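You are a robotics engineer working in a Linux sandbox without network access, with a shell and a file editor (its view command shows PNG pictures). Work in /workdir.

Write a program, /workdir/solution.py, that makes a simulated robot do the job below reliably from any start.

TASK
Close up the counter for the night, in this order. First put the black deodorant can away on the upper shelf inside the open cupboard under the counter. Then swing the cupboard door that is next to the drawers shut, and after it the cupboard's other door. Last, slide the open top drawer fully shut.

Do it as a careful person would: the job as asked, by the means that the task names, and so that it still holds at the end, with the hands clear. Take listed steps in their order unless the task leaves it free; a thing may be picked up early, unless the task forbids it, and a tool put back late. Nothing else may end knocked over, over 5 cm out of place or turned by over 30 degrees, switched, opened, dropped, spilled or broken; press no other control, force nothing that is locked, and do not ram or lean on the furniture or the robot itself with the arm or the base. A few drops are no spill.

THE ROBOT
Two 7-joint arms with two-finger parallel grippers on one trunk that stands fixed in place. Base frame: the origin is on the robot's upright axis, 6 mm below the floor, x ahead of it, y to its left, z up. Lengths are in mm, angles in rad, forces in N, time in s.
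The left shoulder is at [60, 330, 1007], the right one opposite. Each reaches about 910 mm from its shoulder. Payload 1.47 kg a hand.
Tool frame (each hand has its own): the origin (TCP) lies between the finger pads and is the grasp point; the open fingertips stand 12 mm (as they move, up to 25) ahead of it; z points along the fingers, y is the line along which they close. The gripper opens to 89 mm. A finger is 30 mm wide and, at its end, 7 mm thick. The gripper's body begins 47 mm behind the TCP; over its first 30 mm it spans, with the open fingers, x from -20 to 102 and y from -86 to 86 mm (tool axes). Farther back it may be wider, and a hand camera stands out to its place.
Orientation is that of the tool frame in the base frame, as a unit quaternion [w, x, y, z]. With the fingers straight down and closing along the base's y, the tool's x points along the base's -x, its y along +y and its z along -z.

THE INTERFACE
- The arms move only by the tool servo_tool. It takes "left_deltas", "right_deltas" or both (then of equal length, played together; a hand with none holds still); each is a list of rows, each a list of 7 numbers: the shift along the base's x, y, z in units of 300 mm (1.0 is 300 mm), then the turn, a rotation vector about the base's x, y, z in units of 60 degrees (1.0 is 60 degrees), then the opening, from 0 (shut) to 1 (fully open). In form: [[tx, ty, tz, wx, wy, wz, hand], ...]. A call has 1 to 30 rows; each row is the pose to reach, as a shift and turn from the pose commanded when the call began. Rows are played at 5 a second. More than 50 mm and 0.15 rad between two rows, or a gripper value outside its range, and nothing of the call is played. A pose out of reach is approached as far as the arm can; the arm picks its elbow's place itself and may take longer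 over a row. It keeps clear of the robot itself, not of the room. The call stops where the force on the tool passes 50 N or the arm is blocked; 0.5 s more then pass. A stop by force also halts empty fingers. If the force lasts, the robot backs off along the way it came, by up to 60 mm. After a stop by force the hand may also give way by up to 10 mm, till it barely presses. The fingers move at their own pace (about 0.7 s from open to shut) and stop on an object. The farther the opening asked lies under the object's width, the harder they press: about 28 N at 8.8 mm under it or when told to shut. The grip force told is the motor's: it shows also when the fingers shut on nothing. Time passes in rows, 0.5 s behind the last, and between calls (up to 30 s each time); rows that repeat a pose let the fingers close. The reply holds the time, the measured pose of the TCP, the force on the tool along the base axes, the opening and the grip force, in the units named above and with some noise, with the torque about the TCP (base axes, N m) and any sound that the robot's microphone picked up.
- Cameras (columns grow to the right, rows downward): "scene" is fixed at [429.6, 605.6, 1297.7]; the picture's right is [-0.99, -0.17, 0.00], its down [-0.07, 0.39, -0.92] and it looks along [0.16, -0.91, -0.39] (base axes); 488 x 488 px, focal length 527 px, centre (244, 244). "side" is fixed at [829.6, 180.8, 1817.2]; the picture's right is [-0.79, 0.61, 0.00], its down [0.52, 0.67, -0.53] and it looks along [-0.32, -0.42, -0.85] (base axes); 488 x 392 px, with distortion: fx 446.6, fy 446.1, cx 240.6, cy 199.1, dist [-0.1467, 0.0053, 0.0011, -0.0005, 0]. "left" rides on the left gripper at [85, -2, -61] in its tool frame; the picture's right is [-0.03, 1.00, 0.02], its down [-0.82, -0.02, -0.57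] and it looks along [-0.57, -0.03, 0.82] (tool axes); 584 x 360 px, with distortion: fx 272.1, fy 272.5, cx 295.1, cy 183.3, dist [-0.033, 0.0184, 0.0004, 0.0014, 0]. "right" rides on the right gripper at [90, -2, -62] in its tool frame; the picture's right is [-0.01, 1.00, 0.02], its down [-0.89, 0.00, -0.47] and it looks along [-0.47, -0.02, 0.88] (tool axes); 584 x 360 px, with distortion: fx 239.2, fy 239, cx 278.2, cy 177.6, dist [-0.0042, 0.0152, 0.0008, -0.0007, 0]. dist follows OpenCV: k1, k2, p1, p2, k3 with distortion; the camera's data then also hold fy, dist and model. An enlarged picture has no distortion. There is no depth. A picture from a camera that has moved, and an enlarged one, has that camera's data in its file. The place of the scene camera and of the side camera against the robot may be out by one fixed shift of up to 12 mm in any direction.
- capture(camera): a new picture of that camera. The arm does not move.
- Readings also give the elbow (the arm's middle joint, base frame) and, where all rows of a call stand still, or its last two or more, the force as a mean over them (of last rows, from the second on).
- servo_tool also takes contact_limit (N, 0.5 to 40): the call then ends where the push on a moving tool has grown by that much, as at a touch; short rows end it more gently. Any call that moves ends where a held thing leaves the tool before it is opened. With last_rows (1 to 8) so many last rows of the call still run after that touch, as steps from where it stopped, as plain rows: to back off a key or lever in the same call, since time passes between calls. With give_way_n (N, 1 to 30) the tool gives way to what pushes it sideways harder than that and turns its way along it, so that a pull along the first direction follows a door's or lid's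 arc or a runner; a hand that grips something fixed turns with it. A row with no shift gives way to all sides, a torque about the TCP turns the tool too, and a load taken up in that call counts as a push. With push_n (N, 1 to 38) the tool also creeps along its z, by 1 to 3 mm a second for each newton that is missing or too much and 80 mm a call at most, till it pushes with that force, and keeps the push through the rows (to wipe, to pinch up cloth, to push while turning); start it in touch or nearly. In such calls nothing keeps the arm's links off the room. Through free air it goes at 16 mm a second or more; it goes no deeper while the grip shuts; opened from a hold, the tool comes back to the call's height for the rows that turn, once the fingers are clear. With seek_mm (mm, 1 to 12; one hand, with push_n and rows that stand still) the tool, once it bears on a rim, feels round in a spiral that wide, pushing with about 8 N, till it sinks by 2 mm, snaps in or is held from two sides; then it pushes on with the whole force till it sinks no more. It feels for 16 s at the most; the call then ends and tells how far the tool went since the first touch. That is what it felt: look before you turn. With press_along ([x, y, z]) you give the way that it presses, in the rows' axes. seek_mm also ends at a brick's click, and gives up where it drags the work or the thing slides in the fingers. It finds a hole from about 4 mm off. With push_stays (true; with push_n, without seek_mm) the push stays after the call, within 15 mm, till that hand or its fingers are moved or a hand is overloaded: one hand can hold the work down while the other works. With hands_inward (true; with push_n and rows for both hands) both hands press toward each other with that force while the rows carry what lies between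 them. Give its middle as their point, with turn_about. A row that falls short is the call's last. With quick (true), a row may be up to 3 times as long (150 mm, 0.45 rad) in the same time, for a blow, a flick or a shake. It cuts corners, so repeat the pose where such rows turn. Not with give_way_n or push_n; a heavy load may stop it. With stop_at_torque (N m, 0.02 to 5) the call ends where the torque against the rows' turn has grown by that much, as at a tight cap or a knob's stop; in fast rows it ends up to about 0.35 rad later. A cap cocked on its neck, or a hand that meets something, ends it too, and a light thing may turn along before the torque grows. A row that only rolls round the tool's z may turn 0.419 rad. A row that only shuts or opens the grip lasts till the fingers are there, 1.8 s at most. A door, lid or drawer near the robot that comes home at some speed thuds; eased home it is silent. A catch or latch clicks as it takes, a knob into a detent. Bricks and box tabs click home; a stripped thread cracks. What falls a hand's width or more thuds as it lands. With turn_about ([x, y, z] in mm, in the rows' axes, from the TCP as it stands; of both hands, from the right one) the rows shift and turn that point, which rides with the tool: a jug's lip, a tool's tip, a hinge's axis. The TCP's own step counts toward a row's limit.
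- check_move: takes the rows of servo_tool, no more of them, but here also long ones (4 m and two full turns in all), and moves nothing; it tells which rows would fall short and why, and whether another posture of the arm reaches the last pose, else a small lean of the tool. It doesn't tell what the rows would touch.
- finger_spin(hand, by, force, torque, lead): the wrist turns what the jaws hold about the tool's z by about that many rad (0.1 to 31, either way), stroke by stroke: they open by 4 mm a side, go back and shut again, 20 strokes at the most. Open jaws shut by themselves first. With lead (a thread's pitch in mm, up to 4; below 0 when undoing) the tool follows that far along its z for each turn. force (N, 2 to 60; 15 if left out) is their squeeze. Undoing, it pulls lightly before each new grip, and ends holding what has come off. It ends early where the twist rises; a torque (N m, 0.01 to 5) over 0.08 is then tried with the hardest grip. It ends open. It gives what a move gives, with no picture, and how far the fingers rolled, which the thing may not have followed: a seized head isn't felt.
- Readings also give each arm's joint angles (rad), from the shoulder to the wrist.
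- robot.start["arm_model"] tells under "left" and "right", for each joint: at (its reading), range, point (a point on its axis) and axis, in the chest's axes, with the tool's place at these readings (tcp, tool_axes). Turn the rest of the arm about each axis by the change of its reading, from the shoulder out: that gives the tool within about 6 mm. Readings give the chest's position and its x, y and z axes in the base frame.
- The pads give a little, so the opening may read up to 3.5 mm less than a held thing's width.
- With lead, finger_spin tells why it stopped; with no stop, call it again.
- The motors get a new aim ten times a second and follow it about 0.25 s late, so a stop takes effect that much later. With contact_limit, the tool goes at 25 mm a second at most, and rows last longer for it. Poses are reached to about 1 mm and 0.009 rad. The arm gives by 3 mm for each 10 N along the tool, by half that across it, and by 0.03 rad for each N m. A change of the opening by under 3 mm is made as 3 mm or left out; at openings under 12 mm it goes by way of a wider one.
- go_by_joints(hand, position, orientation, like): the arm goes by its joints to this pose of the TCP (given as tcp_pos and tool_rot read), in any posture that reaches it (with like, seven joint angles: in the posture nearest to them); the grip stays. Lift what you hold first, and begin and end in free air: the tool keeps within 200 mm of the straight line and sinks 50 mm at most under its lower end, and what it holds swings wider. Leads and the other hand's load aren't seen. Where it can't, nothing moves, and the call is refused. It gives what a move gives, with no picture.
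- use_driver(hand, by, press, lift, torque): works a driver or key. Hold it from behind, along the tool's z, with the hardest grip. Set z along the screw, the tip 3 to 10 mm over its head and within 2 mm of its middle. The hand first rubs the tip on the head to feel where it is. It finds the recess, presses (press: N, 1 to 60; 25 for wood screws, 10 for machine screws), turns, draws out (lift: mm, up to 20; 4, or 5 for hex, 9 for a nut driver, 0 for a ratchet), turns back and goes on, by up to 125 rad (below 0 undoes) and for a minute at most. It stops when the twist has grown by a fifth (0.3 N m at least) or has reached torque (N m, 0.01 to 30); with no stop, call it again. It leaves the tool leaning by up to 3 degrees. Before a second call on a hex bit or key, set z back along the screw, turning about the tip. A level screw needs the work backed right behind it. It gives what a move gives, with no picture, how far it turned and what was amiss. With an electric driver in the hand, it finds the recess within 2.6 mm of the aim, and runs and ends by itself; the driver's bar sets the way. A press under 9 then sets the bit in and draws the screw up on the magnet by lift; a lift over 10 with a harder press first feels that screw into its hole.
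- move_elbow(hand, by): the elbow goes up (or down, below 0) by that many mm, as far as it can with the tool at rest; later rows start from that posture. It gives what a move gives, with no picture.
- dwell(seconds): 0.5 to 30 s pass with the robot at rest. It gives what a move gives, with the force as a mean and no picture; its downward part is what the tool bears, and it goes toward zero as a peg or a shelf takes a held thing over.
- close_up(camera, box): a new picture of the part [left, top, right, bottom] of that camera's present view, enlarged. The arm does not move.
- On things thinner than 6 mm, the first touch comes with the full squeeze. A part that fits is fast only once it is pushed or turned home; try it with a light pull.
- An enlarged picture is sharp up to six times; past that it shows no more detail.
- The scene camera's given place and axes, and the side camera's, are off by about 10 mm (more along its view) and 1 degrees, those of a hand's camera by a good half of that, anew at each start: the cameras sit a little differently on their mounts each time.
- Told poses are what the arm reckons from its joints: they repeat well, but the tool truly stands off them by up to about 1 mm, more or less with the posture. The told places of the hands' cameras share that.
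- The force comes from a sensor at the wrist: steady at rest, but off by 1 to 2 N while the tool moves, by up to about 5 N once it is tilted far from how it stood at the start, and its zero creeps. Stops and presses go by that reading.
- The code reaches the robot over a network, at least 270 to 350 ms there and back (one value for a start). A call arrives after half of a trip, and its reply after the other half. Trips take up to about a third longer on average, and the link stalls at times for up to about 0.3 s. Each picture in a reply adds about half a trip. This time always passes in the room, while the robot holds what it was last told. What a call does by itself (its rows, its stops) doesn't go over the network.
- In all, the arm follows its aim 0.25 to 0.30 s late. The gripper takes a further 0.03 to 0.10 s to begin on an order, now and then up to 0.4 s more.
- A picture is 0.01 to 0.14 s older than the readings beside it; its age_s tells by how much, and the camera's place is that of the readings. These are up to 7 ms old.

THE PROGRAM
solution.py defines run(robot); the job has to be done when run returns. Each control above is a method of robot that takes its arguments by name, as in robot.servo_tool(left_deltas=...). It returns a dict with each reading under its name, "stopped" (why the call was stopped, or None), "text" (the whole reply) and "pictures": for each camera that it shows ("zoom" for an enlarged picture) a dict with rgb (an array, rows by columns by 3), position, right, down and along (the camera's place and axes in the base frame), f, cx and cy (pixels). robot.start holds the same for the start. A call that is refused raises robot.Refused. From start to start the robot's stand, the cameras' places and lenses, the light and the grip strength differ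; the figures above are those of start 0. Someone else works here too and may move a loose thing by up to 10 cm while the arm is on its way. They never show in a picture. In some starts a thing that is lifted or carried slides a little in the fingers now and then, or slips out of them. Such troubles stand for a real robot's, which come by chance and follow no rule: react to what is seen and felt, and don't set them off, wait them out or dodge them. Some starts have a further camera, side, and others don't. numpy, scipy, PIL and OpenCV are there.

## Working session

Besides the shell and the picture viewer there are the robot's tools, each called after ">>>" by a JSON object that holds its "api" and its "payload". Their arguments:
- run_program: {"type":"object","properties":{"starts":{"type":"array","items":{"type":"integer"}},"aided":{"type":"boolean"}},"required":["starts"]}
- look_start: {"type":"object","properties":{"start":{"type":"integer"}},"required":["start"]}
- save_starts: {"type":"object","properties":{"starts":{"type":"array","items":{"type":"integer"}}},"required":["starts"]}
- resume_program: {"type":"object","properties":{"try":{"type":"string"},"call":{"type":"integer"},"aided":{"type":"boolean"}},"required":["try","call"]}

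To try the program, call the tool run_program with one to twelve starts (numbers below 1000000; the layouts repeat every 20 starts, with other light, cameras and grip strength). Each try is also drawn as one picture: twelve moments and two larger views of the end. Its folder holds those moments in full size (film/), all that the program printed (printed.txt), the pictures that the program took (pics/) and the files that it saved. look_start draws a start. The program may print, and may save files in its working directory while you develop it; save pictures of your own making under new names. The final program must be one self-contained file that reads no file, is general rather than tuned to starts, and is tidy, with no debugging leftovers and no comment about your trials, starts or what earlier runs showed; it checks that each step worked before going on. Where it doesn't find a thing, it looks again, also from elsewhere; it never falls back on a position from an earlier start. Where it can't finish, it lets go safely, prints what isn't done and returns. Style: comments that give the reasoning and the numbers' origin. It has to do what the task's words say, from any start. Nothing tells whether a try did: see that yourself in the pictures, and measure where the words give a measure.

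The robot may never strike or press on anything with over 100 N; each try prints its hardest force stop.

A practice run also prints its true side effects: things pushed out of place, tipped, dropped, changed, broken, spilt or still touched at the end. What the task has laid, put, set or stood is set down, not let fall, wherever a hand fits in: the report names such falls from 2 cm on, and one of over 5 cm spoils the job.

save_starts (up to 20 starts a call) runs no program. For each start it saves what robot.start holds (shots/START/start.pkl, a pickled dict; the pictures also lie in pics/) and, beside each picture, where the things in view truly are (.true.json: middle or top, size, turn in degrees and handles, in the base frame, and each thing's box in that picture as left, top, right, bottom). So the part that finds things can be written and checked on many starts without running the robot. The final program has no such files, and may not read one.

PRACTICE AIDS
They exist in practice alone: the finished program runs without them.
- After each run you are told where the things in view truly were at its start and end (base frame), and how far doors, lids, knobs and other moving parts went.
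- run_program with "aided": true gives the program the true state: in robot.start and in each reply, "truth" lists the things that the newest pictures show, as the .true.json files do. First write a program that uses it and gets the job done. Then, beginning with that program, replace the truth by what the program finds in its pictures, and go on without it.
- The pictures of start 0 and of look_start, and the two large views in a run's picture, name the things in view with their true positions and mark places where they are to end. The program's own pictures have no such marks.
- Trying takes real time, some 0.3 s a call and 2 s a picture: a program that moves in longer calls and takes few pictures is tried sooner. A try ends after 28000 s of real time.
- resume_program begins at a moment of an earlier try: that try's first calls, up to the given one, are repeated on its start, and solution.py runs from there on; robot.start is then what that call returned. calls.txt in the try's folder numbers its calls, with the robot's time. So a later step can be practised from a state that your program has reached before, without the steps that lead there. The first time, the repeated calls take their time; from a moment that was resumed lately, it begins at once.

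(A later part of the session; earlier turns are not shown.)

>>> {"api": "run_program", "payload": {"starts": [92,93,94,95,96,97,98,99,100,101,102,103]}}

```text
start 92: the program ran to its end; ended at 216 s after 90 calls; force stops 0; side effects: none; picture: runs/015_start92/film.png
truly, at the start (base frame, mm): deodorant can middle [660.0, -130.0, 920.0], turned 96.0 degrees; left stock cupboard door middle [337.0, 27.0, 507.0], turned to 90.0 degrees (shut 0.0, open 108.0); right stock cupboard door middle [396.0, -563.0, 507.0], turned to 95.8 degrees (shut 0.0, open 108.0); top drawer unit drawer middle [511.0, 257.0, 777.0], slid to 160.9 (shut 0.0, open 475.0); lid middle [622.0, 298.0, 1125.0], turned -94.0 degrees; orange juice bottle middle [622.0, 298.0, 1012.0], turned -94.0 degrees; deodorant cap middle [709.0, -125.0, 920.0], turned 96.0 degrees; measuring jug middle [775.0, -393.0, 968.0], turned -28.0 degrees; drink can middle [572.0, 407.0, 957.0], turned -146.0 degrees
truly, at the end (base frame, mm): deodorant can middle [624.0, -143.0, 540.0], turned 96.0 degrees; left stock cupboard door middle [507.0, -97.0, 507.0], turned to -0.0 degrees (shut 0.0, open 108.0); right stock cupboard door middle [537.0, -393.0, 507.0], turned to -0.0 degrees (shut 0.0, open 108.0); top drawer unit drawer middle [671.0, 273.0, 777.0], slid to -0.0 (shut 0.0, open 475.0); lid middle [622.0, 298.0, 1125.0], turned -94.0 degrees; drink can middle [572.0, 407.0, 957.0], turned -146.0 degrees; orange juice bottle middle [622.0, 298.0, 1012.0], turned -94.0 degrees
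truly, parts that move: left stock cupboard door turns from 0 (shut) to 108 (open) degrees: 90 at the start, -0 to 90 on the way, -0 at the end; right stock cupboard door turns from 0 (shut) to 108 (open) degrees: 95.8 at the start, -0 to 95.8 on the way, -0 at the end; top drawer unit drawer slides from 0 (shut) to 475 (open) mm: 160.9 at the start, -0 to 160.9 on the way, -0 at the end; second drawer unit drawer slides from 0 (shut) to 475 (open) mm: -0 at the start, -0 to -0 on the way, -0 at the end; third drawer unit drawer slides from 0 (shut) to 475 (open) mm: 0 at the start, 0 to 0 on the way, 0 at the end
Done: the can is on the upper shelf, and both doors and the drawer are shut.

start 93: the program ran to its end; ended at 223 s after 90 calls; force stops 0; side effects: none; picture: runs/015_start93/film.png
truly, at the start (base frame, mm): deodorant can middle [680.0, -208.0, 920.0], turned 84.0 degrees; left stock cupboard door middle [397.0, 13.0, 507.0], turned to 90.0 degrees (shut 0.0, open 108.0); right stock cupboard door middle [337.0, -546.0, 507.0], turned to 83.9 degrees (shut 0.0, open 108.0); top drawer unit drawer middle [626.0, 201.0, 777.0], slid to 150.0 (shut 0.0, open 475.0); lid middle [732.0, 219.0, 1125.0], turned -106.0 degrees
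truly, at the end (base frame, mm): deodorant can middle [643.0, -217.0, 540.0], turned 83.0 degrees; left stock cupboard door middle [538.0, -143.0, 507.0], turned to -0.0 degrees (shut 0.0, open 108.0); right stock cupboard door middle [506.0, -439.0, 507.0], turned to -0.0 degrees (shut 0.0, open 108.0); top drawer unit drawer middle [775.0, 184.0, 777.0], slid to -0.0 (shut 0.0, open 475.0)
truly, parts that move: left stock cupboard door turns from 0 (shut) to 108 (open) degrees: 90 at the start, -0 to 90 on the way, -0 at the end; right stock cupboard door turns from 0 (shut) to 108 (open) degrees: 83.9 at the start, 0 to 83.9 on the way, -0 at the end; top drawer unit drawer slides from 0 (shut) to 475 (open) mm: 150 at the start, -0 to 150 on the way, -0 at the end; second drawer unit drawer slides from 0 (shut) to 475 (open) mm: -0 at the start, -0 to -0 on the way, -0 at the end; third drawer unit drawer slides from 0 (shut) to 475 (open) mm: 0 at the start, 0 to 0 on the way, 0 at the end
Done: the can is on the upper shelf, and both doors and the drawer are shut.

start 94: the program ran to its end; ended at 221 s after 90 calls; force stops 0; side effects: none; picture: runs/015_start94/film.png
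truly, at the start (base frame, mm): deodorant can middle [682.0, -201.0, 924.0], turned 87.0 degrees; left stock cupboard door middle [391.0, 5.0, 512.0], turned to 90.0 degrees (shut 0.0, open 108.0); right stock cupboard door middle [362.0, -553.0, 512.0], turned to 82.9 degrees (shut 0.0, open 108.0); top drawer unit drawer middle [610.0, 204.0, 782.0], slid to 150.0 (shut 0.0, open 475.0); lid middle [715.0, 228.0, 1130.0], turned -103.0 degrees; orange juice bottle middle [715.0, 228.0, 1018.0], turned -103.0 degrees; measuring jug middle [678.0, -421.0, 974.0], turned -73.0 degrees; deodorant cap middle [729.0, -203.0, 924.0], turned 87.0 degrees; drink can middle [691.0, 328.0, 955.0], turned -138.0 degrees
truly, at the end (base frame, mm): deodorant can middle [651.0, -206.0, 544.0], turned 87.0 degrees; left stock cupboard door middle [540.0, -144.0, 512.0], turned to -0.0 degrees (shut 0.0, open 108.0); right stock cupboard door middle [523.0, -441.0, 512.0], turned to -0.0 degrees (shut 0.0, open 108.0); top drawer unit drawer middle [760.0, 196.0, 782.0], slid to -0.0 (shut 0.0, open 475.0); lid middle [715.0, 228.0, 1130.0], turned -103.0 degrees
truly, parts that move: left stock cupboard door turns from 0 (shut) to 108 (open) degrees: 90 at the start, -0 to 90 on the way, -0 at the end; right stock cupboard door turns from 0 (shut) to 108 (open) degrees: 82.9 at the start, -0 to 82.9 on the way, -0 at the end; top drawer unit drawer slides from 0 (shut) to 475 (open) mm: 150 at the start, 0 to 150 on the way, -0 at the end; second drawer unit drawer slides from 0 (shut) to 475 (open) mm: -0 at the start, -0 to -0 on the way, -0 at the end; third drawer unit drawer slides from 0 (shut) to 475 (open) mm: 0 at the start, 0 to 0 on the way, 0 at the end
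Done: the can is on the upper shelf, and both doors and the drawer are shut.

start 95: the program ran to its end; ended at 219 s after 90 calls; force stops 0; side effects: none; picture: runs/015_start95/film.png
truly, at the start (base frame, mm): deodorant can middle [691.0, -24.0, 916.0], turned 86.0 degrees; left stock cupboard door middle [401.0, 184.0, 505.0], turned to 90.0 degrees (shut 0.0, open 108.0); right stock cupboard door middle [362.0, -398.0, 505.0], turned to 92.3 degrees (shut 0.0, open 108.0); top drawer unit drawer middle [621.0, 381.0, 774.0], slid to 150.0 (shut 0.0, open 475.0)
truly, at the end (base frame, mm): deodorant can middle [654.0, -33.0, 537.0], turned 86.0 degrees; left stock cupboard door middle [548.0, 34.0, 505.0], turned to -0.0 degrees (shut 0.0, open 108.0); right stock cupboard door middle [529.0, -263.0, 505.0], turned to -0.0 degrees (shut 0.0, open 108.0); top drawer unit drawer middle [771.0, 371.0, 774.0], slid to -0.0 (shut 0.0, open 475.0); lid middle [726.0, 404.0, 1123.0], turned -104.0 degrees
truly, parts that move: left stock cupboard door turns from 0 (shut) to 108 (open) degrees: 90 at the start, -0 to 90 on the way, -0 at the end; right stock cupboard door turns from 0 (shut) to 108 (open) degrees: 92.3 at the start, -0 to 92.3 on the way, -0 at the end; top drawer unit drawer slides from 0 (shut) to 475 (open) mm: 150 at the start, 0 to 150 on the way, -0 at the end; second drawer unit drawer slides from 0 (shut) to 475 (open) mm: -0 at the start, -0 to -0 on the way, -0 at the end; third drawer unit drawer slides from 0 (shut) to 475 (open) mm: 0 at the start, 0 to 0 on the way, 0 at the end
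Done: the can is on the upper shelf, and both doors and the drawer are shut.

start 96: the program ran to its end; ended at 220 s after 90 calls; force stops 0; side effects: none; picture: runs/015_start96/film.png
truly, at the start (base frame, mm): deodorant can middle [693.0, -182.0, 916.0], turned 89.0 degrees; top stock cupboard shelf top [834.0, -284.0, 513.0], turned -91.0 degrees; left stock cupboard door middle [393.0, 12.0, 504.0], turned to 90.0 degrees (shut 0.0, open 108.0); right stock cupboard door middle [384.0, -556.0, 504.0], turned to 86.3 degrees (shut 0.0, open 108.0); top drawer unit drawer middle [604.0, 220.0, 774.0], slid to 150.0 (shut 0.0, open 475.0); lid middle [708.0, 248.0, 1122.0], turned -101.0 degrees; orange juice bottle middle [708.0, 248.0, 1009.0], turned -101.0 degrees; measuring jug middle [741.0, -494.0, 965.0], turned -46.0 degrees; deodorant cap middle [740.0, -183.0, 916.0], turned 89.0 degrees; drink can middle [684.0, 347.0, 954.0], turned -60.0 degrees
truly, at the end (base frame, mm): deodorant can middle [658.0, -188.0, 536.0], turned 90.0 degrees; top stock cupboard shelf top [834.0, -284.0, 513.0], turned -91.0 degrees; left stock cupboard door middle [548.0, -130.0, 504.0], turned to -0.0 degrees (shut 0.0, open 108.0); right stock cupboard door middle [543.0, -428.0, 504.0], turned to -0.0 degrees (shut 0.0, open 108.0); top drawer unit drawer middle [754.0, 217.0, 774.0], slid to -0.0 (shut 0.0, open 475.0); lid middle [708.0, 248.0, 1122.0], turned -101.0 degrees
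truly, parts that move: left stock cupboard door turns from 0 (shut) to 108 (open) degrees: 90 at the start, -0 to 90 on the way, -0 at the end; right stock cupboard door turns from 0 (shut) to 108 (open) degrees: 86.3 at the start, -0 to 86.3 on the way, -0 at the end; top drawer unit drawer slides from 0 (shut) to 475 (open) mm: 150 at the start, -0 to 150 on the way, -0 at the end; second drawer unit drawer slides from 0 (shut) to 475 (open) mm: -0 at the start, -0 to -0 on the way, -0 at the end; third drawer unit drawer slides from 0 (shut) to 475 (open) mm: 0 at the start, 0 to 0 on the way, 0 at the end
Done: the can is on the upper shelf, and both doors and the drawer are shut.

start 97: the program ran to its end; ended at 225 s after 90 calls; force stops 0; side effects: none; picture: runs/015_start97/film.png
truly, at the start (base frame, mm): deodorant can middle [668.0, -110.0, 925.0], turned 95.0 degrees; left stock cupboard door middle [346.0, 51.0, 512.0], turned to 90.0 degrees (shut 0.0, open 108.0); right stock cupboard door middle [399.0, -524.0, 512.0], turned to 90.0 degrees (shut 0.0, open 108.0); top drawer unit drawer middle [505.0, 277.0, 782.0], slid to 179.0 (shut 0.0, open 475.0); lid middle [634.0, 319.0, 1130.0], turned -95.0 degrees; orange juice bottle middle [634.0, 319.0, 1017.0], turned -95.0 degrees
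truly, at the end (base frame, mm): deodorant can middle [633.0, -117.0, 545.0], turned 95.0 degrees; left stock cupboard door middle [516.0, -74.0, 512.0], turned to -0.0 degrees (shut 0.0, open 108.0); right stock cupboard door middle [543.0, -371.0, 512.0], turned to -0.0 degrees (shut 0.0, open 108.0); top drawer unit drawer middle [683.0, 293.0, 782.0], slid to -0.0 (shut 0.0, open 475.0); lid middle [634.0, 319.0, 1130.0], turned -95.0 degrees; drink can middle [590.0, 428.0, 959.0], turned -127.0 degrees; orange juice bottle middle [634.0, 319.0, 1017.0], turned -95.0 degrees
truly, parts that move: left stock cupboard door turns from 0 (shut) to 108 (open) degrees: 90 at the start, -0 to 90 on the way, -0 at the end; right stock cupboard door turns from 0 (shut) to 108 (open) degrees: 90 at the start, 0 to 90 on the way, -0 at the end; top drawer unit drawer slides from 0 (shut) to 475 (open) mm: 179 at the start, -0 to 179 on the way, -0 at the end; second drawer unit drawer slides from 0 (shut) to 475 (open) mm: -0 at the start, -0 to -0 on the way, -0 at the end; third drawer unit drawer slides from 0 (shut) to 475 (open) mm: 0 at the start, 0 to 0 on the way, 0 at the end
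Done: the can is on the upper shelf, and both doors and the drawer are shut.

start 98: the program ran to its end; ended at 227 s after 90 calls; force stops 0; side effects: none; picture: runs/015_start98/film.png
truly, at the start (base frame, mm): deodorant can middle [705.0, -185.0, 915.0], turned 89.0 degrees; left stock cupboard door middle [403.0, 9.0, 502.0], turned to 90.0 degrees (shut 0.0, open 108.0); right stock cupboard door middle [393.0, -584.0, 502.0], turned to 96.0 degrees (shut 0.0, open 108.0); top drawer unit drawer middle [603.0, 217.0, 772.0], slid to 160.2 (shut 0.0, open 475.0); lid middle [717.0, 245.0, 1120.0], turned -101.0 degrees; measuring jug middle [763.0, -470.0, 964.0], turned -21.0 degrees; orange juice bottle middle [717.0, 245.0, 1008.0], turned -101.0 degrees
truly, at the end (base frame, mm): deodorant can middle [670.0, -192.0, 535.0], turned 89.0 degrees; left stock cupboard door middle [558.0, -134.0, 502.0], turned to -0.0 degrees (shut 0.0, open 108.0); right stock cupboard door middle [553.0, -431.0, 502.0], turned to -0.0 degrees (shut 0.0, open 108.0); top drawer unit drawer middle [764.0, 214.0, 772.0], slid to -0.0 (shut 0.0, open 475.0); lid middle [717.0, 245.0, 1120.0], turned -101.0 degrees
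truly, parts that move: left stock cupboard door turns from 0 (shut) to 108 (open) degrees: 90 at the start, -0 to 90 on the way, -0 at the end; right stock cupboard door turns from 0 (shut) to 108 (open) degrees: 96 at the start, -0 to 96 on the way, -0 at the end; top drawer unit drawer slides from 0 (shut) to 475 (open) mm: 160.2 at the start, -0 to 160.2 on the way, -0 at the end; second drawer unit drawer slides from 0 (shut) to 475 (open) mm: -0 at the start, -0 to -0 on the way, -0 at the end; third drawer unit drawer slides from 0 (shut) to 475 (open) mm: 0 at the start, 0 to 0 on the way, 0 at the end
Done: the can is on the upper shelf, and both doors and the drawer are shut.

start 99: the program ran to its end; ended at 222 s after 90 calls; force stops 0; side effects: none; picture: runs/015_start99/film.png
truly, at the start (base frame, mm): deodorant can middle [667.0, -108.0, 931.0], turned 95.0 degrees; left stock cupboard door middle [346.0, 53.0, 518.0], turned to 90.0 degrees (shut 0.0, open 108.0); right stock cupboard door middle [398.0, -502.0, 518.0], turned to 82.0 degrees (shut 0.0, open 108.0); top drawer unit drawer middle [534.0, 281.0, 788.0], slid to 150.0 (shut 0.0, open 475.0); lid middle [634.0, 320.0, 1136.0], turned -95.0 degrees
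truly, at the end (base frame, mm): deodorant can middle [636.0, -121.0, 551.0], turned 95.0 degrees; left stock cupboard door middle [515.0, -73.0, 518.0], turned to -0.0 degrees (shut 0.0, open 108.0); right stock cupboard door middle [541.0, -369.0, 518.0], turned to -0.0 degrees (shut 0.0, open 108.0); top drawer unit drawer middle [683.0, 295.0, 788.0], slid to -0.0 (shut 0.0, open 475.0); lid middle [634.0, 320.0, 1136.0], turned -95.0 degrees; drink can middle [595.0, 423.0, 966.0], turned -71.0 degrees; orange juice bottle middle [634.0, 320.0, 1024.0], turned -95.0 degrees
truly, parts that move: left stock cupboard door turns from 0 (shut) to 108 (open) degrees: 90 at the start, -0 to 90 on the way, -0 at the end; right stock cupboard door turns from 0 (shut) to 108 (open) degrees: 82 at the start, -0 to 82 on the way, -0 at the end; top drawer unit drawer slides from 0 (shut) to 475 (open) mm: 150 at the start, -0 to 150 on the way, -0 at the end; second drawer unit drawer slides from 0 (shut) to 475 (open) mm: -0 at the start, -0 to -0 on the way, -0 at the end; third drawer unit drawer slides from 0 (shut) to 475 (open) mm: 0 at the start, 0 to 0 on the way, 0 at the end
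Done: the can is on the upper shelf, and both doors and the drawer are shut.

start 100: the program ran to its end; ended at 212 s after 90 calls; force stops 0; side effects: none; picture: runs/015_start100/film.png
truly, at the start (base frame, mm): deodorant can middle [704.0, -535.0, 929.0], turned 51.0 degrees; top stock cupboard shelf top [751.0, -702.0, 526.0], turned -129.0 degrees; left stock cupboard door middle [584.0, -197.0, 517.0], turned to 90.0 degrees (shut 0.0, open 108.0); right stock cupboard door middle [216.0, -654.0, 517.0], turned to 93.5 degrees (shut 0.0, open 108.0); top drawer unit drawer middle [878.0, -163.0, 787.0], slid to 150.0 (shut 0.0, open 475.0)
truly, at the end (base frame, mm): deodorant can middle [670.0, -521.0, 549.0], turned 51.0 degrees; top stock cupboard shelf top [751.0, -702.0, 526.0], turned -129.0 degrees; left stock cupboard door middle [619.0, -405.0, 517.0], turned to -0.0 degrees (shut 0.0, open 108.0); right stock cupboard door middle [433.0, -637.0, 517.0], turned to -0.0 degrees (shut 0.0, open 108.0); top drawer unit drawer middle [995.0, -257.0, 787.0], slid to -0.0 (shut 0.0, open 475.0)
truly, parts that move: left stock cupboard door turns from 0 (shut) to 108 (open) degrees: 90 at the start, -0 to 90 on the way, -0 at the end; right stock cupboard door turns from 0 (shut) to 108 (open) degrees: 93.5 at the start, -0 to 93.5 on the way, -0 at the end; top drawer unit drawer slides from 0 (shut) to 475 (open) mm: 150 at the start, 0 to 150 on the way, -0 at the end; second drawer unit drawer slides from 0 (shut) to 475 (open) mm: -0 at the start, -0 to -0 on the way, -0 at the end; third drawer unit drawer slides from 0 (shut) to 475 (open) mm: 0 at the start, 0 to 0 on the way, 0 at the end
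Done: the can is on the upper shelf, and both doors and the drawer are shut.

start 101: the program ran to its end; ended at 221 s after 90 calls; force stops 0; side effects: none; picture: runs/015_start101/film.png
truly, at the start (base frame, mm): deodorant can middle [689.0, -84.0, 916.0], turned 96.0 degrees; left stock cupboard door middle [369.0, 64.0, 504.0], turned to 87.2 degrees (shut 0.0, open 108.0); right stock cupboard door middle [430.0, -495.0, 504.0], turned to 86.8 degrees (shut 0.0, open 108.0); top drawer unit drawer middle [551.0, 303.0, 774.0], slid to 150.0 (shut 0.0, open 475.0); lid middle [651.0, 344.0, 1122.0], turned -94.0 degrees; orange juice bottle middle [651.0, 344.0, 1010.0], turned -94.0 degrees
truly, at the end (base frame, mm): deodorant can middle [659.0, -124.0, 536.0], turned 96.0 degrees; left stock cupboard door middle [539.0, -51.0, 504.0], turned to -0.0 degrees (shut 0.0, open 108.0); right stock cupboard door middle [571.0, -347.0, 504.0], turned to -0.0 degrees (shut 0.0, open 108.0); top drawer unit drawer middle [700.0, 319.0, 774.0], slid to -0.0 (shut 0.0, open 475.0); lid middle [651.0, 344.0, 1122.0], turned -94.0 degrees; drink can middle [600.0, 431.0, 949.0], turned -105.0 degrees; orange juice bottle middle [651.0, 344.0, 1010.0], turned -94.0 degrees
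truly, parts that move: left stock cupboard door turns from 0 (shut) to 108 (open) degrees: 87.2 at the start, -0 to 87.2 on the way, -0 at the end; right stock cupboard door turns from 0 (shut) to 108 (open) degrees: 86.8 at the start, -0 to 86.8 on the way, -0 at the end; top drawer unit drawer slides from 0 (shut) to 475 (open) mm: 150 at the start, -0 to 150 on the way, -0 at the end; second drawer unit drawer slides from 0 (shut) to 475 (open) mm: -0 at the start, -0 to -0 on the way, -0 at the end; third drawer unit drawer slides from 0 (shut) to 475 (open) mm: 0 at the start, 0 to 0 on the way, 0 at the end
Done: the can is on the upper shelf, and both doors and the drawer are shut.

start 102: the program ran to its end; ended at 222 s after 91 calls; force stops 0; side effects: none; picture: runs/015_start102/film.png
truly, at the start (base frame, mm): deodorant can middle [665.0, -17.0, 933.0], turned 94.0 degrees; left stock cupboard door middle [351.0, 133.0, 520.0], turned to 83.0 degrees (shut 0.0, open 108.0); right stock cupboard door middle [386.0, -431.0, 520.0], turned to 92.2 degrees (shut 0.0, open 108.0); top drawer unit drawer middle [541.0, 375.0, 790.0], slid to 150.0 (shut 0.0, open 475.0); lid middle [642.0, 412.0, 1138.0], turned -96.0 degrees; orange juice bottle middle [642.0, 412.0, 1026.0], turned -96.0 degrees
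truly, at the end (base frame, mm): deodorant can middle [632.0, -28.0, 553.0], turned 94.0 degrees; left stock cupboard door middle [514.0, 22.0, 520.0], turned to -0.0 degrees (shut 0.0, open 108.0); right stock cupboard door middle [534.0, -275.0, 520.0], turned to -0.0 degrees (shut 0.0, open 108.0); top drawer unit drawer middle [690.0, 385.0, 790.0], slid to -0.0 (shut 0.0, open 475.0); lid middle [642.0, 412.0, 1138.0], turned -96.0 degrees; orange juice bottle middle [642.0, 412.0, 1026.0], turned -96.0 degrees; drink can middle [597.0, 505.0, 965.0], turned -49.0 degrees
truly, parts that move: left stock cupboard door turns from 0 (shut) to 108 (open) degrees: 83 at the start, -0 to 83 on the way, -0 at the end; right stock cupboard door turns from 0 (shut) to 108 (open) degrees: 92.2 at the start, 0 to 92.2 on the way, -0 at the end; top drawer unit drawer slides from 0 (shut) to 475 (open) mm: 150 at the start, 0 to 150 on the way, -0 at the end; second drawer unit drawer slides from 0 (shut) to 475 (open) mm: -0 at the start, -0 to -0 on the way, -0 at the end; third drawer unit drawer slides from 0 (shut) to 475 (open) mm: 0 at the start, 0 to 0 on the way, 0 at the end
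Done: the can is on the upper shelf, and both doors and the drawer are shut.

start 103: the program ran to its end; ended at 216 s after 90 calls; force stops 0; side effects: none; picture: runs/015_start103/film.png
truly, at the start (base frame, mm): deodorant can middle [707.0, -309.0, 918.0], turned 84.0 degrees; top stock cupboard shelf top [835.0, -424.0, 514.0], turned -96.0 degrees; left stock cupboard door middle [424.0, -95.0, 505.0], turned to 87.3 degrees (shut 0.0, open 108.0); right stock cupboard door middle [363.0, -650.0, 505.0], turned to 85.3 degrees (shut 0.0, open 108.0); top drawer unit drawer middle [653.0, 99.0, 775.0], slid to 150.0 (shut 0.0, open 475.0); measuring jug middle [736.0, -557.0, 966.0], turned -123.0 degrees
truly, at the end (base frame, mm): deodorant can middle [669.0, -315.0, 538.0], turned 84.0 degrees; top stock cupboard shelf top [835.0, -424.0, 514.0], turned -96.0 degrees; left stock cupboard door middle [565.0, -244.0, 505.0], turned to -0.0 degrees (shut 0.0, open 108.0); right stock cupboard door middle [532.0, -540.0, 505.0], turned to -0.0 degrees (shut 0.0, open 108.0); top drawer unit drawer middle [803.0, 83.0, 775.0], slid to -0.0 (shut 0.0, open 475.0)
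truly, parts that move: left stock cupboard door turns from 0 (shut) to 108 (open) degrees: 87.3 at the start, -0 to 87.3 on the way, -0 at the end; right stock cupboard door turns from 0 (shut) to 108 (open) degrees: 85.3 at the start, -0 to 85.3 on the way, -0 at the end; top drawer unit drawer slides from 0 (shut) to 475 (open) mm: 150 at the start, 0 to 150 on the way, -0 at the end; second drawer unit drawer slides from 0 (shut) to 475 (open) mm: -0 at the start, -0 to -0 on the way, -0 at the end; third drawer unit drawer slides from 0 (shut) to 475 (open) mm: 0 at the start, 0 to 0 on the way, 0 at the end
Done: the can is on the upper shelf, and both doors and the drawer are shut.
```

```bash
cd /workdir/dev; cat final.sh; awk 'length > 120 {print FILENAME": "FNR": "length}' src/*.py; cat src/*.py | head -420
```

```text
cd /workdir/dev && cat src/*.py > ../solution.py && python3 -m py_compile ../solution.py
src/60_job.py: 222: 121
"""Closes up the counter: the can onto the upper shelf, both cupboard doors shut, the top drawer shut.

The right arm does all the work and looks with its own camera, since the fixed cameras show little of the cupboard.
  1. The left arm goes out of the way. The right hand finds where the counter stands and how far its doors and its
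     drawer are open, by fitting a model of the furniture to their edges, and looks for a free place on the shelf.
  2. It takes the lying can, feeling for the worktop's height as it does, and lays it on the shelf by touch.
  3. It pushes each door and then the drawer with shut fingers, presses it home, and checks it by feel and by sight.
The servo doesn't keep the arm off the room, so each path near the furniture is first tried on a model of the arm.

Lengths are in mm, speeds in mm/s, forces in N, and angles in rad unless they are called degrees.
A pose is a pair: the TCP's place, and a matrix whose columns are the tool's axes, both in the base frame.
"""
import itertools

import cv2
import numpy as np
from scipy import ndimage
from scipy.optimize import least_squares
from scipy.spatial.transform import Rotation

UP = np.array([0.0, 0.0, 1.0])

# The furniture's measured build, in its own frame: u into the cupboard from the shut fronts' faces, v to the left
# from the gap between the doors, z up from the worktop's top. It is a 600 mm cupboard with a 400 mm drawer unit on
# its left, of 18 mm boards, under a 30 mm worktop. Only the build is fixed here; where it stands is always looked for.
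WORKTOP = ((-29, -301, -30), (577, 700, 0))     # lowest and highest corner; it overhangs the fronts
SHELF = ((35, -277, -398), (559, 277, -380))    # the upper shelf
HINGE_V, DOOR_WIDTH, DOOR_FOOT = 297.5, 296.0, -745.0
DRAWER_V, DRAWER_FOOT = (302.0, 698.0), -175.0
FRONT_TOP, FRONT_THICK = -33.0, 18.0            # doors and drawer front alike
LEFT, RIGHT = 1, -1                             # a door's side, as the sign of v; the left one is next to the drawers
DOOR_NAMES = {LEFT: "left door", RIGHT: "right door"}
USUAL_HEIGHT = 906.0    # a standard 900 mm counter over a base origin 6 mm below the floor; only seeds the search

# The can's nominal size with its cap; the real one differs by some percent, so its size is fitted as well.
CAN_LENGTH, CAN_RADIUS = 123.0, 23.3

# From the gripper's data: the shut fingertips' lead over the TCP, half a finger's width, its thickness, the stroke.
TIP_AHEAD, FINGER_HALF, FINGER_THICK, FULL_OPENING = 25.0, 15.0, 7.0, 89.0


class Unfinished(Exception):
    """A step cannot be done; the message says why."""


# ----------------------------------------------------------------------------------------------------------------------
# Geometry
# ----------------------------------------------------------------------------------------------------------------------

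def turn(rotvec):
    """The matrix of a rotation vector."""
    return Rotation.from_rotvec(rotvec).as_matrix()


def turn_between(start, end):
    """The rotation vector, about the base's axes, that takes one set of axes to another."""
    return Rotation.from_matrix(end @ start.T).as_rotvec()


def level(heading):
    """The level unit vector of a heading (the angle from the base's x axis)."""
    return np.array([np.cos(heading), np.sin(heading), 0.0])


def heading_of(vector):
    return np.arctan2(vector[1], vector[0])


def grid(*ranges):
    """All points whose coordinates come from the given lists, coordinates last."""
    return np.stack(np.meshgrid(*ranges, indexing="ij"), axis=-1).astype(float)


def aim(heading, tilt):
    """Tool axes with the fingers swung by `tilt` degrees from straight down toward a heading, camera on top."""
    sin, cos = np.sin(np.radians(tilt)), np.cos(np.radians(tilt))
    x, z = cos * level(heading) + sin * UP, sin * level(heading) - cos * UP
    return np.column_stack([x, np.cross(z, x), z])


def drawn_back(pose, back, up=0.0):
    """A pose moved back along its fingers, and up."""
    return pose[0] - back * pose[1][:, 2] + up * UP, pose[1]


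def in_steps(poses, step_mm, step_rad):
    """The poses after the first, with poses put between them so that no step is longer than given."""
    steps = []
    for (p0, r0), (p1, r1) in zip(poses, poses[1:]):
        swing = turn_between(r0, r1)
        count = int(np.ceil(max(np.linalg.norm(p1 - p0) / step_mm, np.linalg.norm(swing) / step_rad, 1e-6)))
        steps += [(p0 + (p1 - p0) * s, turn(swing * s) @ r0) for s in np.arange(1, count + 1) / count]
    return steps


class Frame:
    """A frame whose axes are the rows of `axes`."""

    def __init__(self, origin, axes):
        self.origin, self.axes = np.array(origin, float), np.array(axes, float)

    def to_base(self, points):
        return self.origin + np.asarray(points, float) @ self.axes

    def from_base(self, points):
        return (points - self.origin) @ self.axes.T


class Box(Frame):
    """A box from corner `low` to corner `high` of its own frame."""

    def __init__(self, origin, axes, low, high):
        super().__init__(origin, axes)
        self.low, self.high = np.array(low, float), np.array(high, float)

    def distance(self, points):
        """How far points lie outside the box; below 0 inside it."""
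        local = self.from_base(points)
        outside = np.maximum(self.low - local, local - self.high)
        return np.linalg.norm(np.maximum(outside, 0), axis=-1) + np.minimum(outside.max(axis=-1), 0)

    def hides(self, eye, points):
        """Whether the box, less a skin of 0.5 mm so that it spares its own edges, is in the line of sight."""
        start = self.from_base(eye)
        way = self.from_base(points) - start + 1e-9
        a, b = (self.low + 0.5 - start) / way, (self.high - 0.5 - start) / way
        enters, leaves = np.minimum(a, b).max(axis=-1), np.maximum(a, b).min(axis=-1)
        return (enters < leaves) & (enters < 1) & (leaves > 0)


class Counter(Frame):
    """Where the counter stands, and how far its doors (rad, by side) and its top drawer (mm) are open."""

    def __init__(self, origin, yaw, doors=None, drawer=0.0):
        super().__init__(origin, [level(yaw), level(yaw + np.pi / 2), UP])
        self.yaw, self.doors, self.drawer = yaw, doors or {LEFT: 0.0, RIGHT: 0.0}, drawer

    def box(self, low, high):
        return Box(self.origin, self.axes, low, high)

    def door(self, side, angle=None):
        """A door's leaf; its axes run from the hinge to the free edge, out of its face, and up."""
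        angle = self.doors[side] if angle is None else angle
        sin, cos = np.sin(angle), np.cos(angle)
        axes = np.array([[-sin, -side * cos, 0], [-cos, side * sin, 0], UP]) @ self.axes
        hinge = self.to_base([0, side * HINGE_V, 0])
        return Box(hinge, axes, (0, -FRONT_THICK, DOOR_FOOT), (DOOR_WIDTH, 0, FRONT_TOP))

    def drawer_front(self, out=None):
        """The drawer's front; like a door's, its axes run along it, out of its face, and up."""
        out = self.drawer if out is None else out
        axes = np.array([[0, 1, 0], [-1, 0, 0], UP]) @ self.axes
        corner = self.to_base([-out, DRAWER_V[0], 0])
        return Box(corner, axes, (0, -FRONT_THICK, DRAWER_FOOT), (DRAWER_V[1] - DRAWER_V[0], 0, FRONT_TOP))

    def parts(self):
        """Every part that the arm could meet, by name. The carcass begins 20 mm in; the handles stand 45 mm proud."""
        parts = {
            "worktop": self.box(*WORKTOP),
            "top rail": self.box((20, -300, -50), (120, 300, -30)),
            "shelf": self.box(*SHELF),
            "end wall": self.box((20, -300, -750), (580, -280, -30)),
            "drawer unit": self.box((20, 280, -750), (580, 700, -30)),
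            "lower drawers": self.box((-45, DRAWER_V[0], -750), (20, DRAWER_V[1], DRAWER_FOOT)),
            "drawer": self.box((-self.drawer, DRAWER_V[0], DRAWER_FOOT), (20, DRAWER_V[1], FRONT_TOP)),
            "drawer handle": self.box((-self.drawer - 45, 385, -110), (-self.drawer, 615, -96)),
        }
        for side, name in DOOR_NAMES.items():
            leaf = parts[name] = self.door(side)
            parts[f"{name} handle"] = Box(leaf.origin, leaf.axes, (254, 0, -243), (267, 45, -62))
        return parts


# ----------------------------------------------------------------------------------------------------------------------
# A model of the arm
# ----------------------------------------------------------------------------------------------------------------------

# Balls that cover the arm's housings, sized from pictures of the arm: the joint (from 0) whose link carries the ball,
# its centre from the shoulder with all joints at zero, and its radius.
ARM_BALLS = (
    (1, (0, 85, 0), 50), (1, (0, 85, 65), 48), (1, (0, 88, 125), 48), (1, (0, 0, 125), 50),
    (2, (0, 0, 200), 46), (2, (25, 15, 245), 46), (2, (52, 35, 293), 50),
    (3, (52, -65, 293), 50), (3, (15, -68, 335), 45), (3, (-25, -68, 375), 45), (3, (-25, 0, 375), 47),
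    (3, (-25, 0, 420), 44), (4, (-25, 0, 460), 43), (4, (-25, 0, 495), 43), (4, (-25, -40, 540), 37),
    (4, (-25, -60, 590), 37), (4, (-25, -55, 635), 43), (5, (-25, 25, 635), 45), (5, (-101, 0, 635), 47),
    (5, (-101, 0, 690), 43))
# The same in the tool frame, for the flange, the gripper's body and the camera. The fingers are meant to touch things.
HAND_BALLS = (
    ((0, 0, -145), 43), ((0, 20, -105), 40), ((0, -20, -105), 40), ((0, 30, -68), 24), ((0, -30, -68), 24),
    ((0, 58, -58), 20), ((0, -58, -58), 20), ((-38, 0, -92), 22), ((62, 0, -92), 12), ((98, 0, -70), 24))
# The robot's own trunk, likewise from pictures, and the round column that each shoulder sits on.
TRUNK = (Box((0, 0, 0), np.eye(3), (-120, -480, 690), (170, 480, 740)),     # plate
         Box((0, 0, 0), np.eye(3), (-90, -28, 740), (-34, 28, 1450)),       # mast
         Box((0, 0, 0), np.eye(3), (-100, -100, 1430), (30, 100, 1580)))    # head
COLUMN_HEIGHT, COLUMN_RADIUS = 267.0, 52.0


class ArmModel:
    """Foretells the joint angles along a path, and how near the links then come to things."""

    def __init__(self, start, hand):
        model = start["arm_model"][hand]
        chest, chest_axes = np.array(start["chest position"]), np.array(start["chest axes"])
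        self.at, self.range = np.array(model["at"]), np.array(model["range"])
        # A forearm that rolls past 120 degrees is flipping the wrist over, which swings its housing about.
        self.range[4] = -2.1, 2.1
        self.points = chest + np.array(model["point"]) @ chest_axes
        self.axes = np.array(model["axis"]) @ chest_axes
        self.axes /= np.linalg.norm(self.axes, axis=1, keepdims=True)
        self.cross = np.array([np.cross(np.eye(3), axis) for axis in self.axes])
        self.tcp = chest + np.array(model["tcp"]) @ chest_axes
        self.tool = (np.array(model["tool_axes"]) @ chest_axes).T
        self.shoulder = self.points[0]
        turns, shifts = self.links(np.zeros(7))
        balls = [(link, turns[link].T @ (self.shoulder + at - shifts[link]), size) for link, at, size in ARM_BALLS]
        balls += [(6, self.tcp + self.tool @ at, size) for at, size in HAND_BALLS]
        self.ball_link, self.ball_at, self.ball_size = (np.array(column) for column in zip(*balls))

    def links(self, joints):
        """Each link's turn and shift from the posture that the robot's arm_model describes (Rodrigues' formula)."""
        change = (joints - self.at)[:, None, None]
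        turns = np.eye(3) + np.sin(change) * self.cross + (1 - np.cos(change)) * (self.cross @ self.cross)
        shifts = self.points - np.einsum("nij,nj->ni", turns, self.points)
        for i in range(1, 7):
            shifts[i] = shifts[i - 1] + turns[i - 1] @ shifts[i]
            turns[i] = turns[i - 1] @ turns[i]
        return turns, shifts

    def solve(self, joints, pose):
        """The joint angles of a nearby pose, by the least joint motion as the servo goes; None if out of reach."""
        for _ in range(25):
            turns, shifts = self.links(joints)
            tcp = turns[6] @ self.tcp + shifts[6]
            rest = pose[1] @ (turns[6] @ self.tool).T
            # 300 mm, about a link's length, weigh as much as one rad; so the pose counts as met within 0.3 mm.
            error = np.concatenate([(pose[0] - tcp) / 300, 0.5 * (rest - rest.T)[[2, 0, 1], [1, 2, 0]]])
            if error @ error < 1e-6:
                return joints
            axes = np.einsum("nij,nj->ni", turns, self.axes)
            levers = tcp - np.einsum("nij,nj->ni", turns, self.points) - shifts
            jacobian = np.hstack([np.cross(axes, levers) / 300, axes]).T
            joints = joints + jacobian.T @ np.linalg.solve(jacobian @ jacobian.T + 1e-3 * np.eye(6), error)
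        return None

    def trace(self, joints, poses):
        """The joint angles every 25 mm along a path from poses[0]; None if a joint comes within 0.1 rad of its end."""
        trace = []
        for pose in in_steps(poses, 25, 0.1):
            joints = self.solve(joints, pose)
            if joints is None or np.any(joints < self.range[:, 0] + 0.1) or np.any(joints > self.range[:, 1] - 0.1):
                return None
            trace.append(joints)
        return np.array(trace)

    def least_gap(self, trace, boxes, loose):
        """How near the arm comes, anywhere along a trace, to the boxes, to loose things or to the robot itself."""
        centres = np.array([np.einsum("nij,nj->ni", turns[self.ball_link], self.ball_at) + shifts[self.ball_link]
                            for turns, shifts in map(self.links, trace)])
        gaps = [(box.distance(centres) - self.ball_size).min() for box in (*boxes, *TRUNK)]
        # A folded arm brings the forearm and the hand near its own shoulder and column.
        outer, inner = self.ball_link >= 4, self.ball_link <= 1
        apart = np.linalg.norm(centres[:, outer, None] - centres[:, None, inner], axis=-1)
        gaps.append((apart - self.ball_size[outer, None] - self.ball_size[inner]).min())
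        column = Box(self.shoulder, np.eye(3), (0, 0, -COLUMN_HEIGHT), (0, 0, 0))
        gaps.append((column.distance(centres[:, outer]) - self.ball_size[outer] - COLUMN_RADIUS).min())
        # A loose thing's box also takes in the worktop that the thing hides, and so is too large. Grazing it
        # therefore ranks a path under all that have 9 mm to spare, but only a deep cut rules the path out.
        for box in loose:
            gap = (box.distance(centres) - self.ball_size).min()
            gaps.append(max(gap, 9 + gap / 10))
        return min(gaps)


# ----------------------------------------------------------------------------------------------------------------------
# A hand and its camera
# ----------------------------------------------------------------------------------------------------------------------

def at_pixels(image, pixels):
    """An image's values at (column, row) pairs, between pixels too."""
    return ndimage.map_coordinates(image, [pixels[..., 1], pixels[..., 0]], order=1, mode="nearest")


def mean_of_seen(samples):
    """The mean over several views' samples, leaving out NaN; NaN where no view has a value."""
    count = np.isfinite(samples).sum(axis=0)
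    return np.where(count > 0, np.nansum(samples, axis=0) / np.maximum(count, 1), np.nan)


class View:
    """A hand camera's picture, and where in it the points of the base frame lie."""

    def __init__(self, hand, picture):
        self.hand = hand
        self.tcp, self.tool = hand.pose
        self.mount_place = self.tool.T @ (picture["position"] - self.tcp)
        self.mount_axes = self.tool.T @ np.column_stack([picture[key] for key in ("right", "down", "along")])
        self.focal = np.array([picture["f"], picture.get("fy", picture["f"])], float)
        self.centre = np.array([picture["cx"], picture["cy"]], float) - 0.5     # an index names a pixel's middle
        self.dist = np.array(picture.get("dist", np.zeros(5)), float)
        # As logarithms, the differences within a picture depend neither on its brightness nor on its colour cast.
        # The slight blur and the 8 grey levels that are added keep the grain of dark parts from blowing up.
        rgb = cv2.GaussianBlur(np.asarray(picture["rgb"], np.float32), (0, 0), 0.7) + 8
        self.light = np.log(rgb.mean(axis=2))
        self.warmth = np.log(rgb[..., 0] / rgb[..., 2])
        self.green = np.log(rgb[..., 1]) - self.light
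        # The gripper is as black as the can, so it is masked out: by boxes in the tool frame that widen from the
        # fingertips to the body, about 5 mm larger than they are to allow for the camera's mounting error.
        half = hand.width / 2
        self.gripper = [Box(self.tcp, self.tool.T * [[1], [side], [1]], (-20, half - 6, -90), (20, wide, ahead))
                        for side in (1, -1)
                        for wide, ahead in ((half + 15, 28), (half + 26, -3), (half + 45, -25), (92, -45))]

    def camera(self, mount_error=None):
        """The camera's place and axes, given the shift and turn by which it sits off its told place."""
        error = self.hand.mount_error if mount_error is None else mount_error
        return self.tcp + self.tool @ (self.mount_place + error[:3]), self.tool @ turn(error[3:]) @ self.mount_axes

    def project(self, points, mount_error=None):
        """Columns and rows of points, by OpenCV's lens model; what is behind the camera lands far outside."""
        eye, axes = self.camera(mount_error)
        local = (points - eye) @ axes
        x, y = np.moveaxis(np.clip(local[..., :2] / np.maximum(local[..., 2:], 1e-3), -9, 9), -1, 0)
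        k1, k2, p1, p2, k3 = self.dist
        r2 = np.minimum(x * x + y * y, 2.6)     # beyond the picture's corners the polynomial would fold back into it
        gain = 1 + r2 * (k1 + r2 * (k2 + r2 * k3))
        bent = [x * gain + 2 * p1 * x * y + p2 * (r2 + 2 * x * x), y * gain + p1 * (r2 + 2 * y * y) + 2 * p2 * x * y]
        return np.stack(bent, axis=-1) * self.focal + self.centre

    def points_at(self, height):
        """For each pixel, the point at that height which it shows; far away if its ray doesn't go down."""
        rows, columns = self.light.shape
        bent = (grid(range(rows), range(columns))[..., ::-1] - self.centre) / self.focal
        straight = cv2.undistortPoints(bent.reshape(-1, 1, 2), np.eye(3), self.dist).reshape(rows, columns, 2)
        eye, axes = self.camera()
        rays = straight @ axes.T[:2] + axes[:, 2]
        return eye + rays * (height - eye[2]) / np.minimum(rays[..., 2:], -1e-3)

    def shows(self, points, boxes=()):
        """Whether points are in the picture, with neither the gripper nor one of the boxes before them."""
        pixels, eye = self.project(points), self.camera()[0]
        shown = np.all((pixels > 2) & (pixels < np.array(self.light.shape[::-1]) - 3), axis=-1)
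        for box in (*self.gripper, *boxes):
            shown &= ~box.hides(eye, points)
        return shown

    def sample(self, image, points, boxes=()):
        """An image's values where the points show; NaN where they don't."""
        return np.where(self.shows(points, boxes), at_pixels(image, self.project(points)), np.nan)


class Hand:
    """One arm: its latest readings, its camera, and moves along paths, which are lists of poses."""

    def __init__(self, robot, name):
        self.robot, self.name = robot, name
        self.readings = robot.start
        self.model = ArmModel(robot.start, name)
        self.opening = self.width           # what the fingers are told with every move
        self.mount_error = np.zeros(6)      # the camera's shift and turn on its bracket; fit_counter finds it
        self.first_view = View(self, robot.start["pictures"][name])

    def read(self, what):
        return np.array(self.readings[f"{self.name}_{what}"], float)

    @property
    def pose(self):
        return self.read("tcp_pos"), Rotation.from_quat(np.roll(self.read("tool_rot"), -1)).as_matrix()

    @property
    def width(self):
        return float(self.read("gripper_width"))

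    @property
    def joints(self):
        return self.read("joint angles")

    def rows(self, poses):
        """The servo's rows for poses: shifts in units of 300 mm and turns in units of 60 degrees, from here."""
        place, axes = self.pose
        grip = float(np.clip(self.opening / FULL_OPENING, 0, 1))
        return [[*((p - place) / 300).tolist(), *(turn_between(axes, r) / (np.pi / 3)).tolist(), grip]
                for p, r in poses]

    def play(self, poses, **options):
        """Plays one row for each pose, 30 to a call at most. Gives why the move was stopped, or None."""
        for first in range(0, len(poses), 30):
            rows = {f"{self.name}_deltas": self.rows(poses[first:first + 30])}
            self.readings = self.robot.servo_tool(**rows, **options)
            if self.readings["stopped"]:
                return self.readings["stopped"]
        return None

    def follow(self, path, speed=150.0, **options):
        """Goes along a path at that speed. Gives why the move was stopped, or None."""
        # Five rows are played a second, and one may turn by 0.15 rad. A turn about the TCP swings the wrist, 240 mm
        # behind it, which is to keep to the speed as well. The last row is repeated to let the lagging arm settle.
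        steps = in_steps([self.pose, *path], speed / 5, min(0.14, speed / 5 / 240))
        return self.play(steps + steps[-1:], **options)

    def move(self, path, speed=150.0):
        """Goes along a path on which nothing may be met."""
        stopped = self.follow(path, speed)
        if stopped:
            raise Unfinished(f"the {self.name} arm was stopped ({stopped})")

    def back_along(self, path):
        """Goes back to a path's first pose from wherever on it the hand is."""
        steps = [path[0], *in_steps(path, 25, 0.1)]
        nearest = np.argmin([np.linalg.norm(place - self.pose[0]) for place, _ in steps])
        self.move(steps[max(nearest - 1, 0)::-1])

    def set_opening(self, width):
        """Moves only the fingers; three rows and the pause after a call outlast their 0.7 s stroke."""
        self.opening = width
        self.play([self.pose] * 3)

    def raise_elbow(self):
        """Puts the elbow as high as it goes, which keeps the forearm over the worktop and the doors."""
        self.readings = self.robot.move_elbow(hand=self.name, by=200)
```

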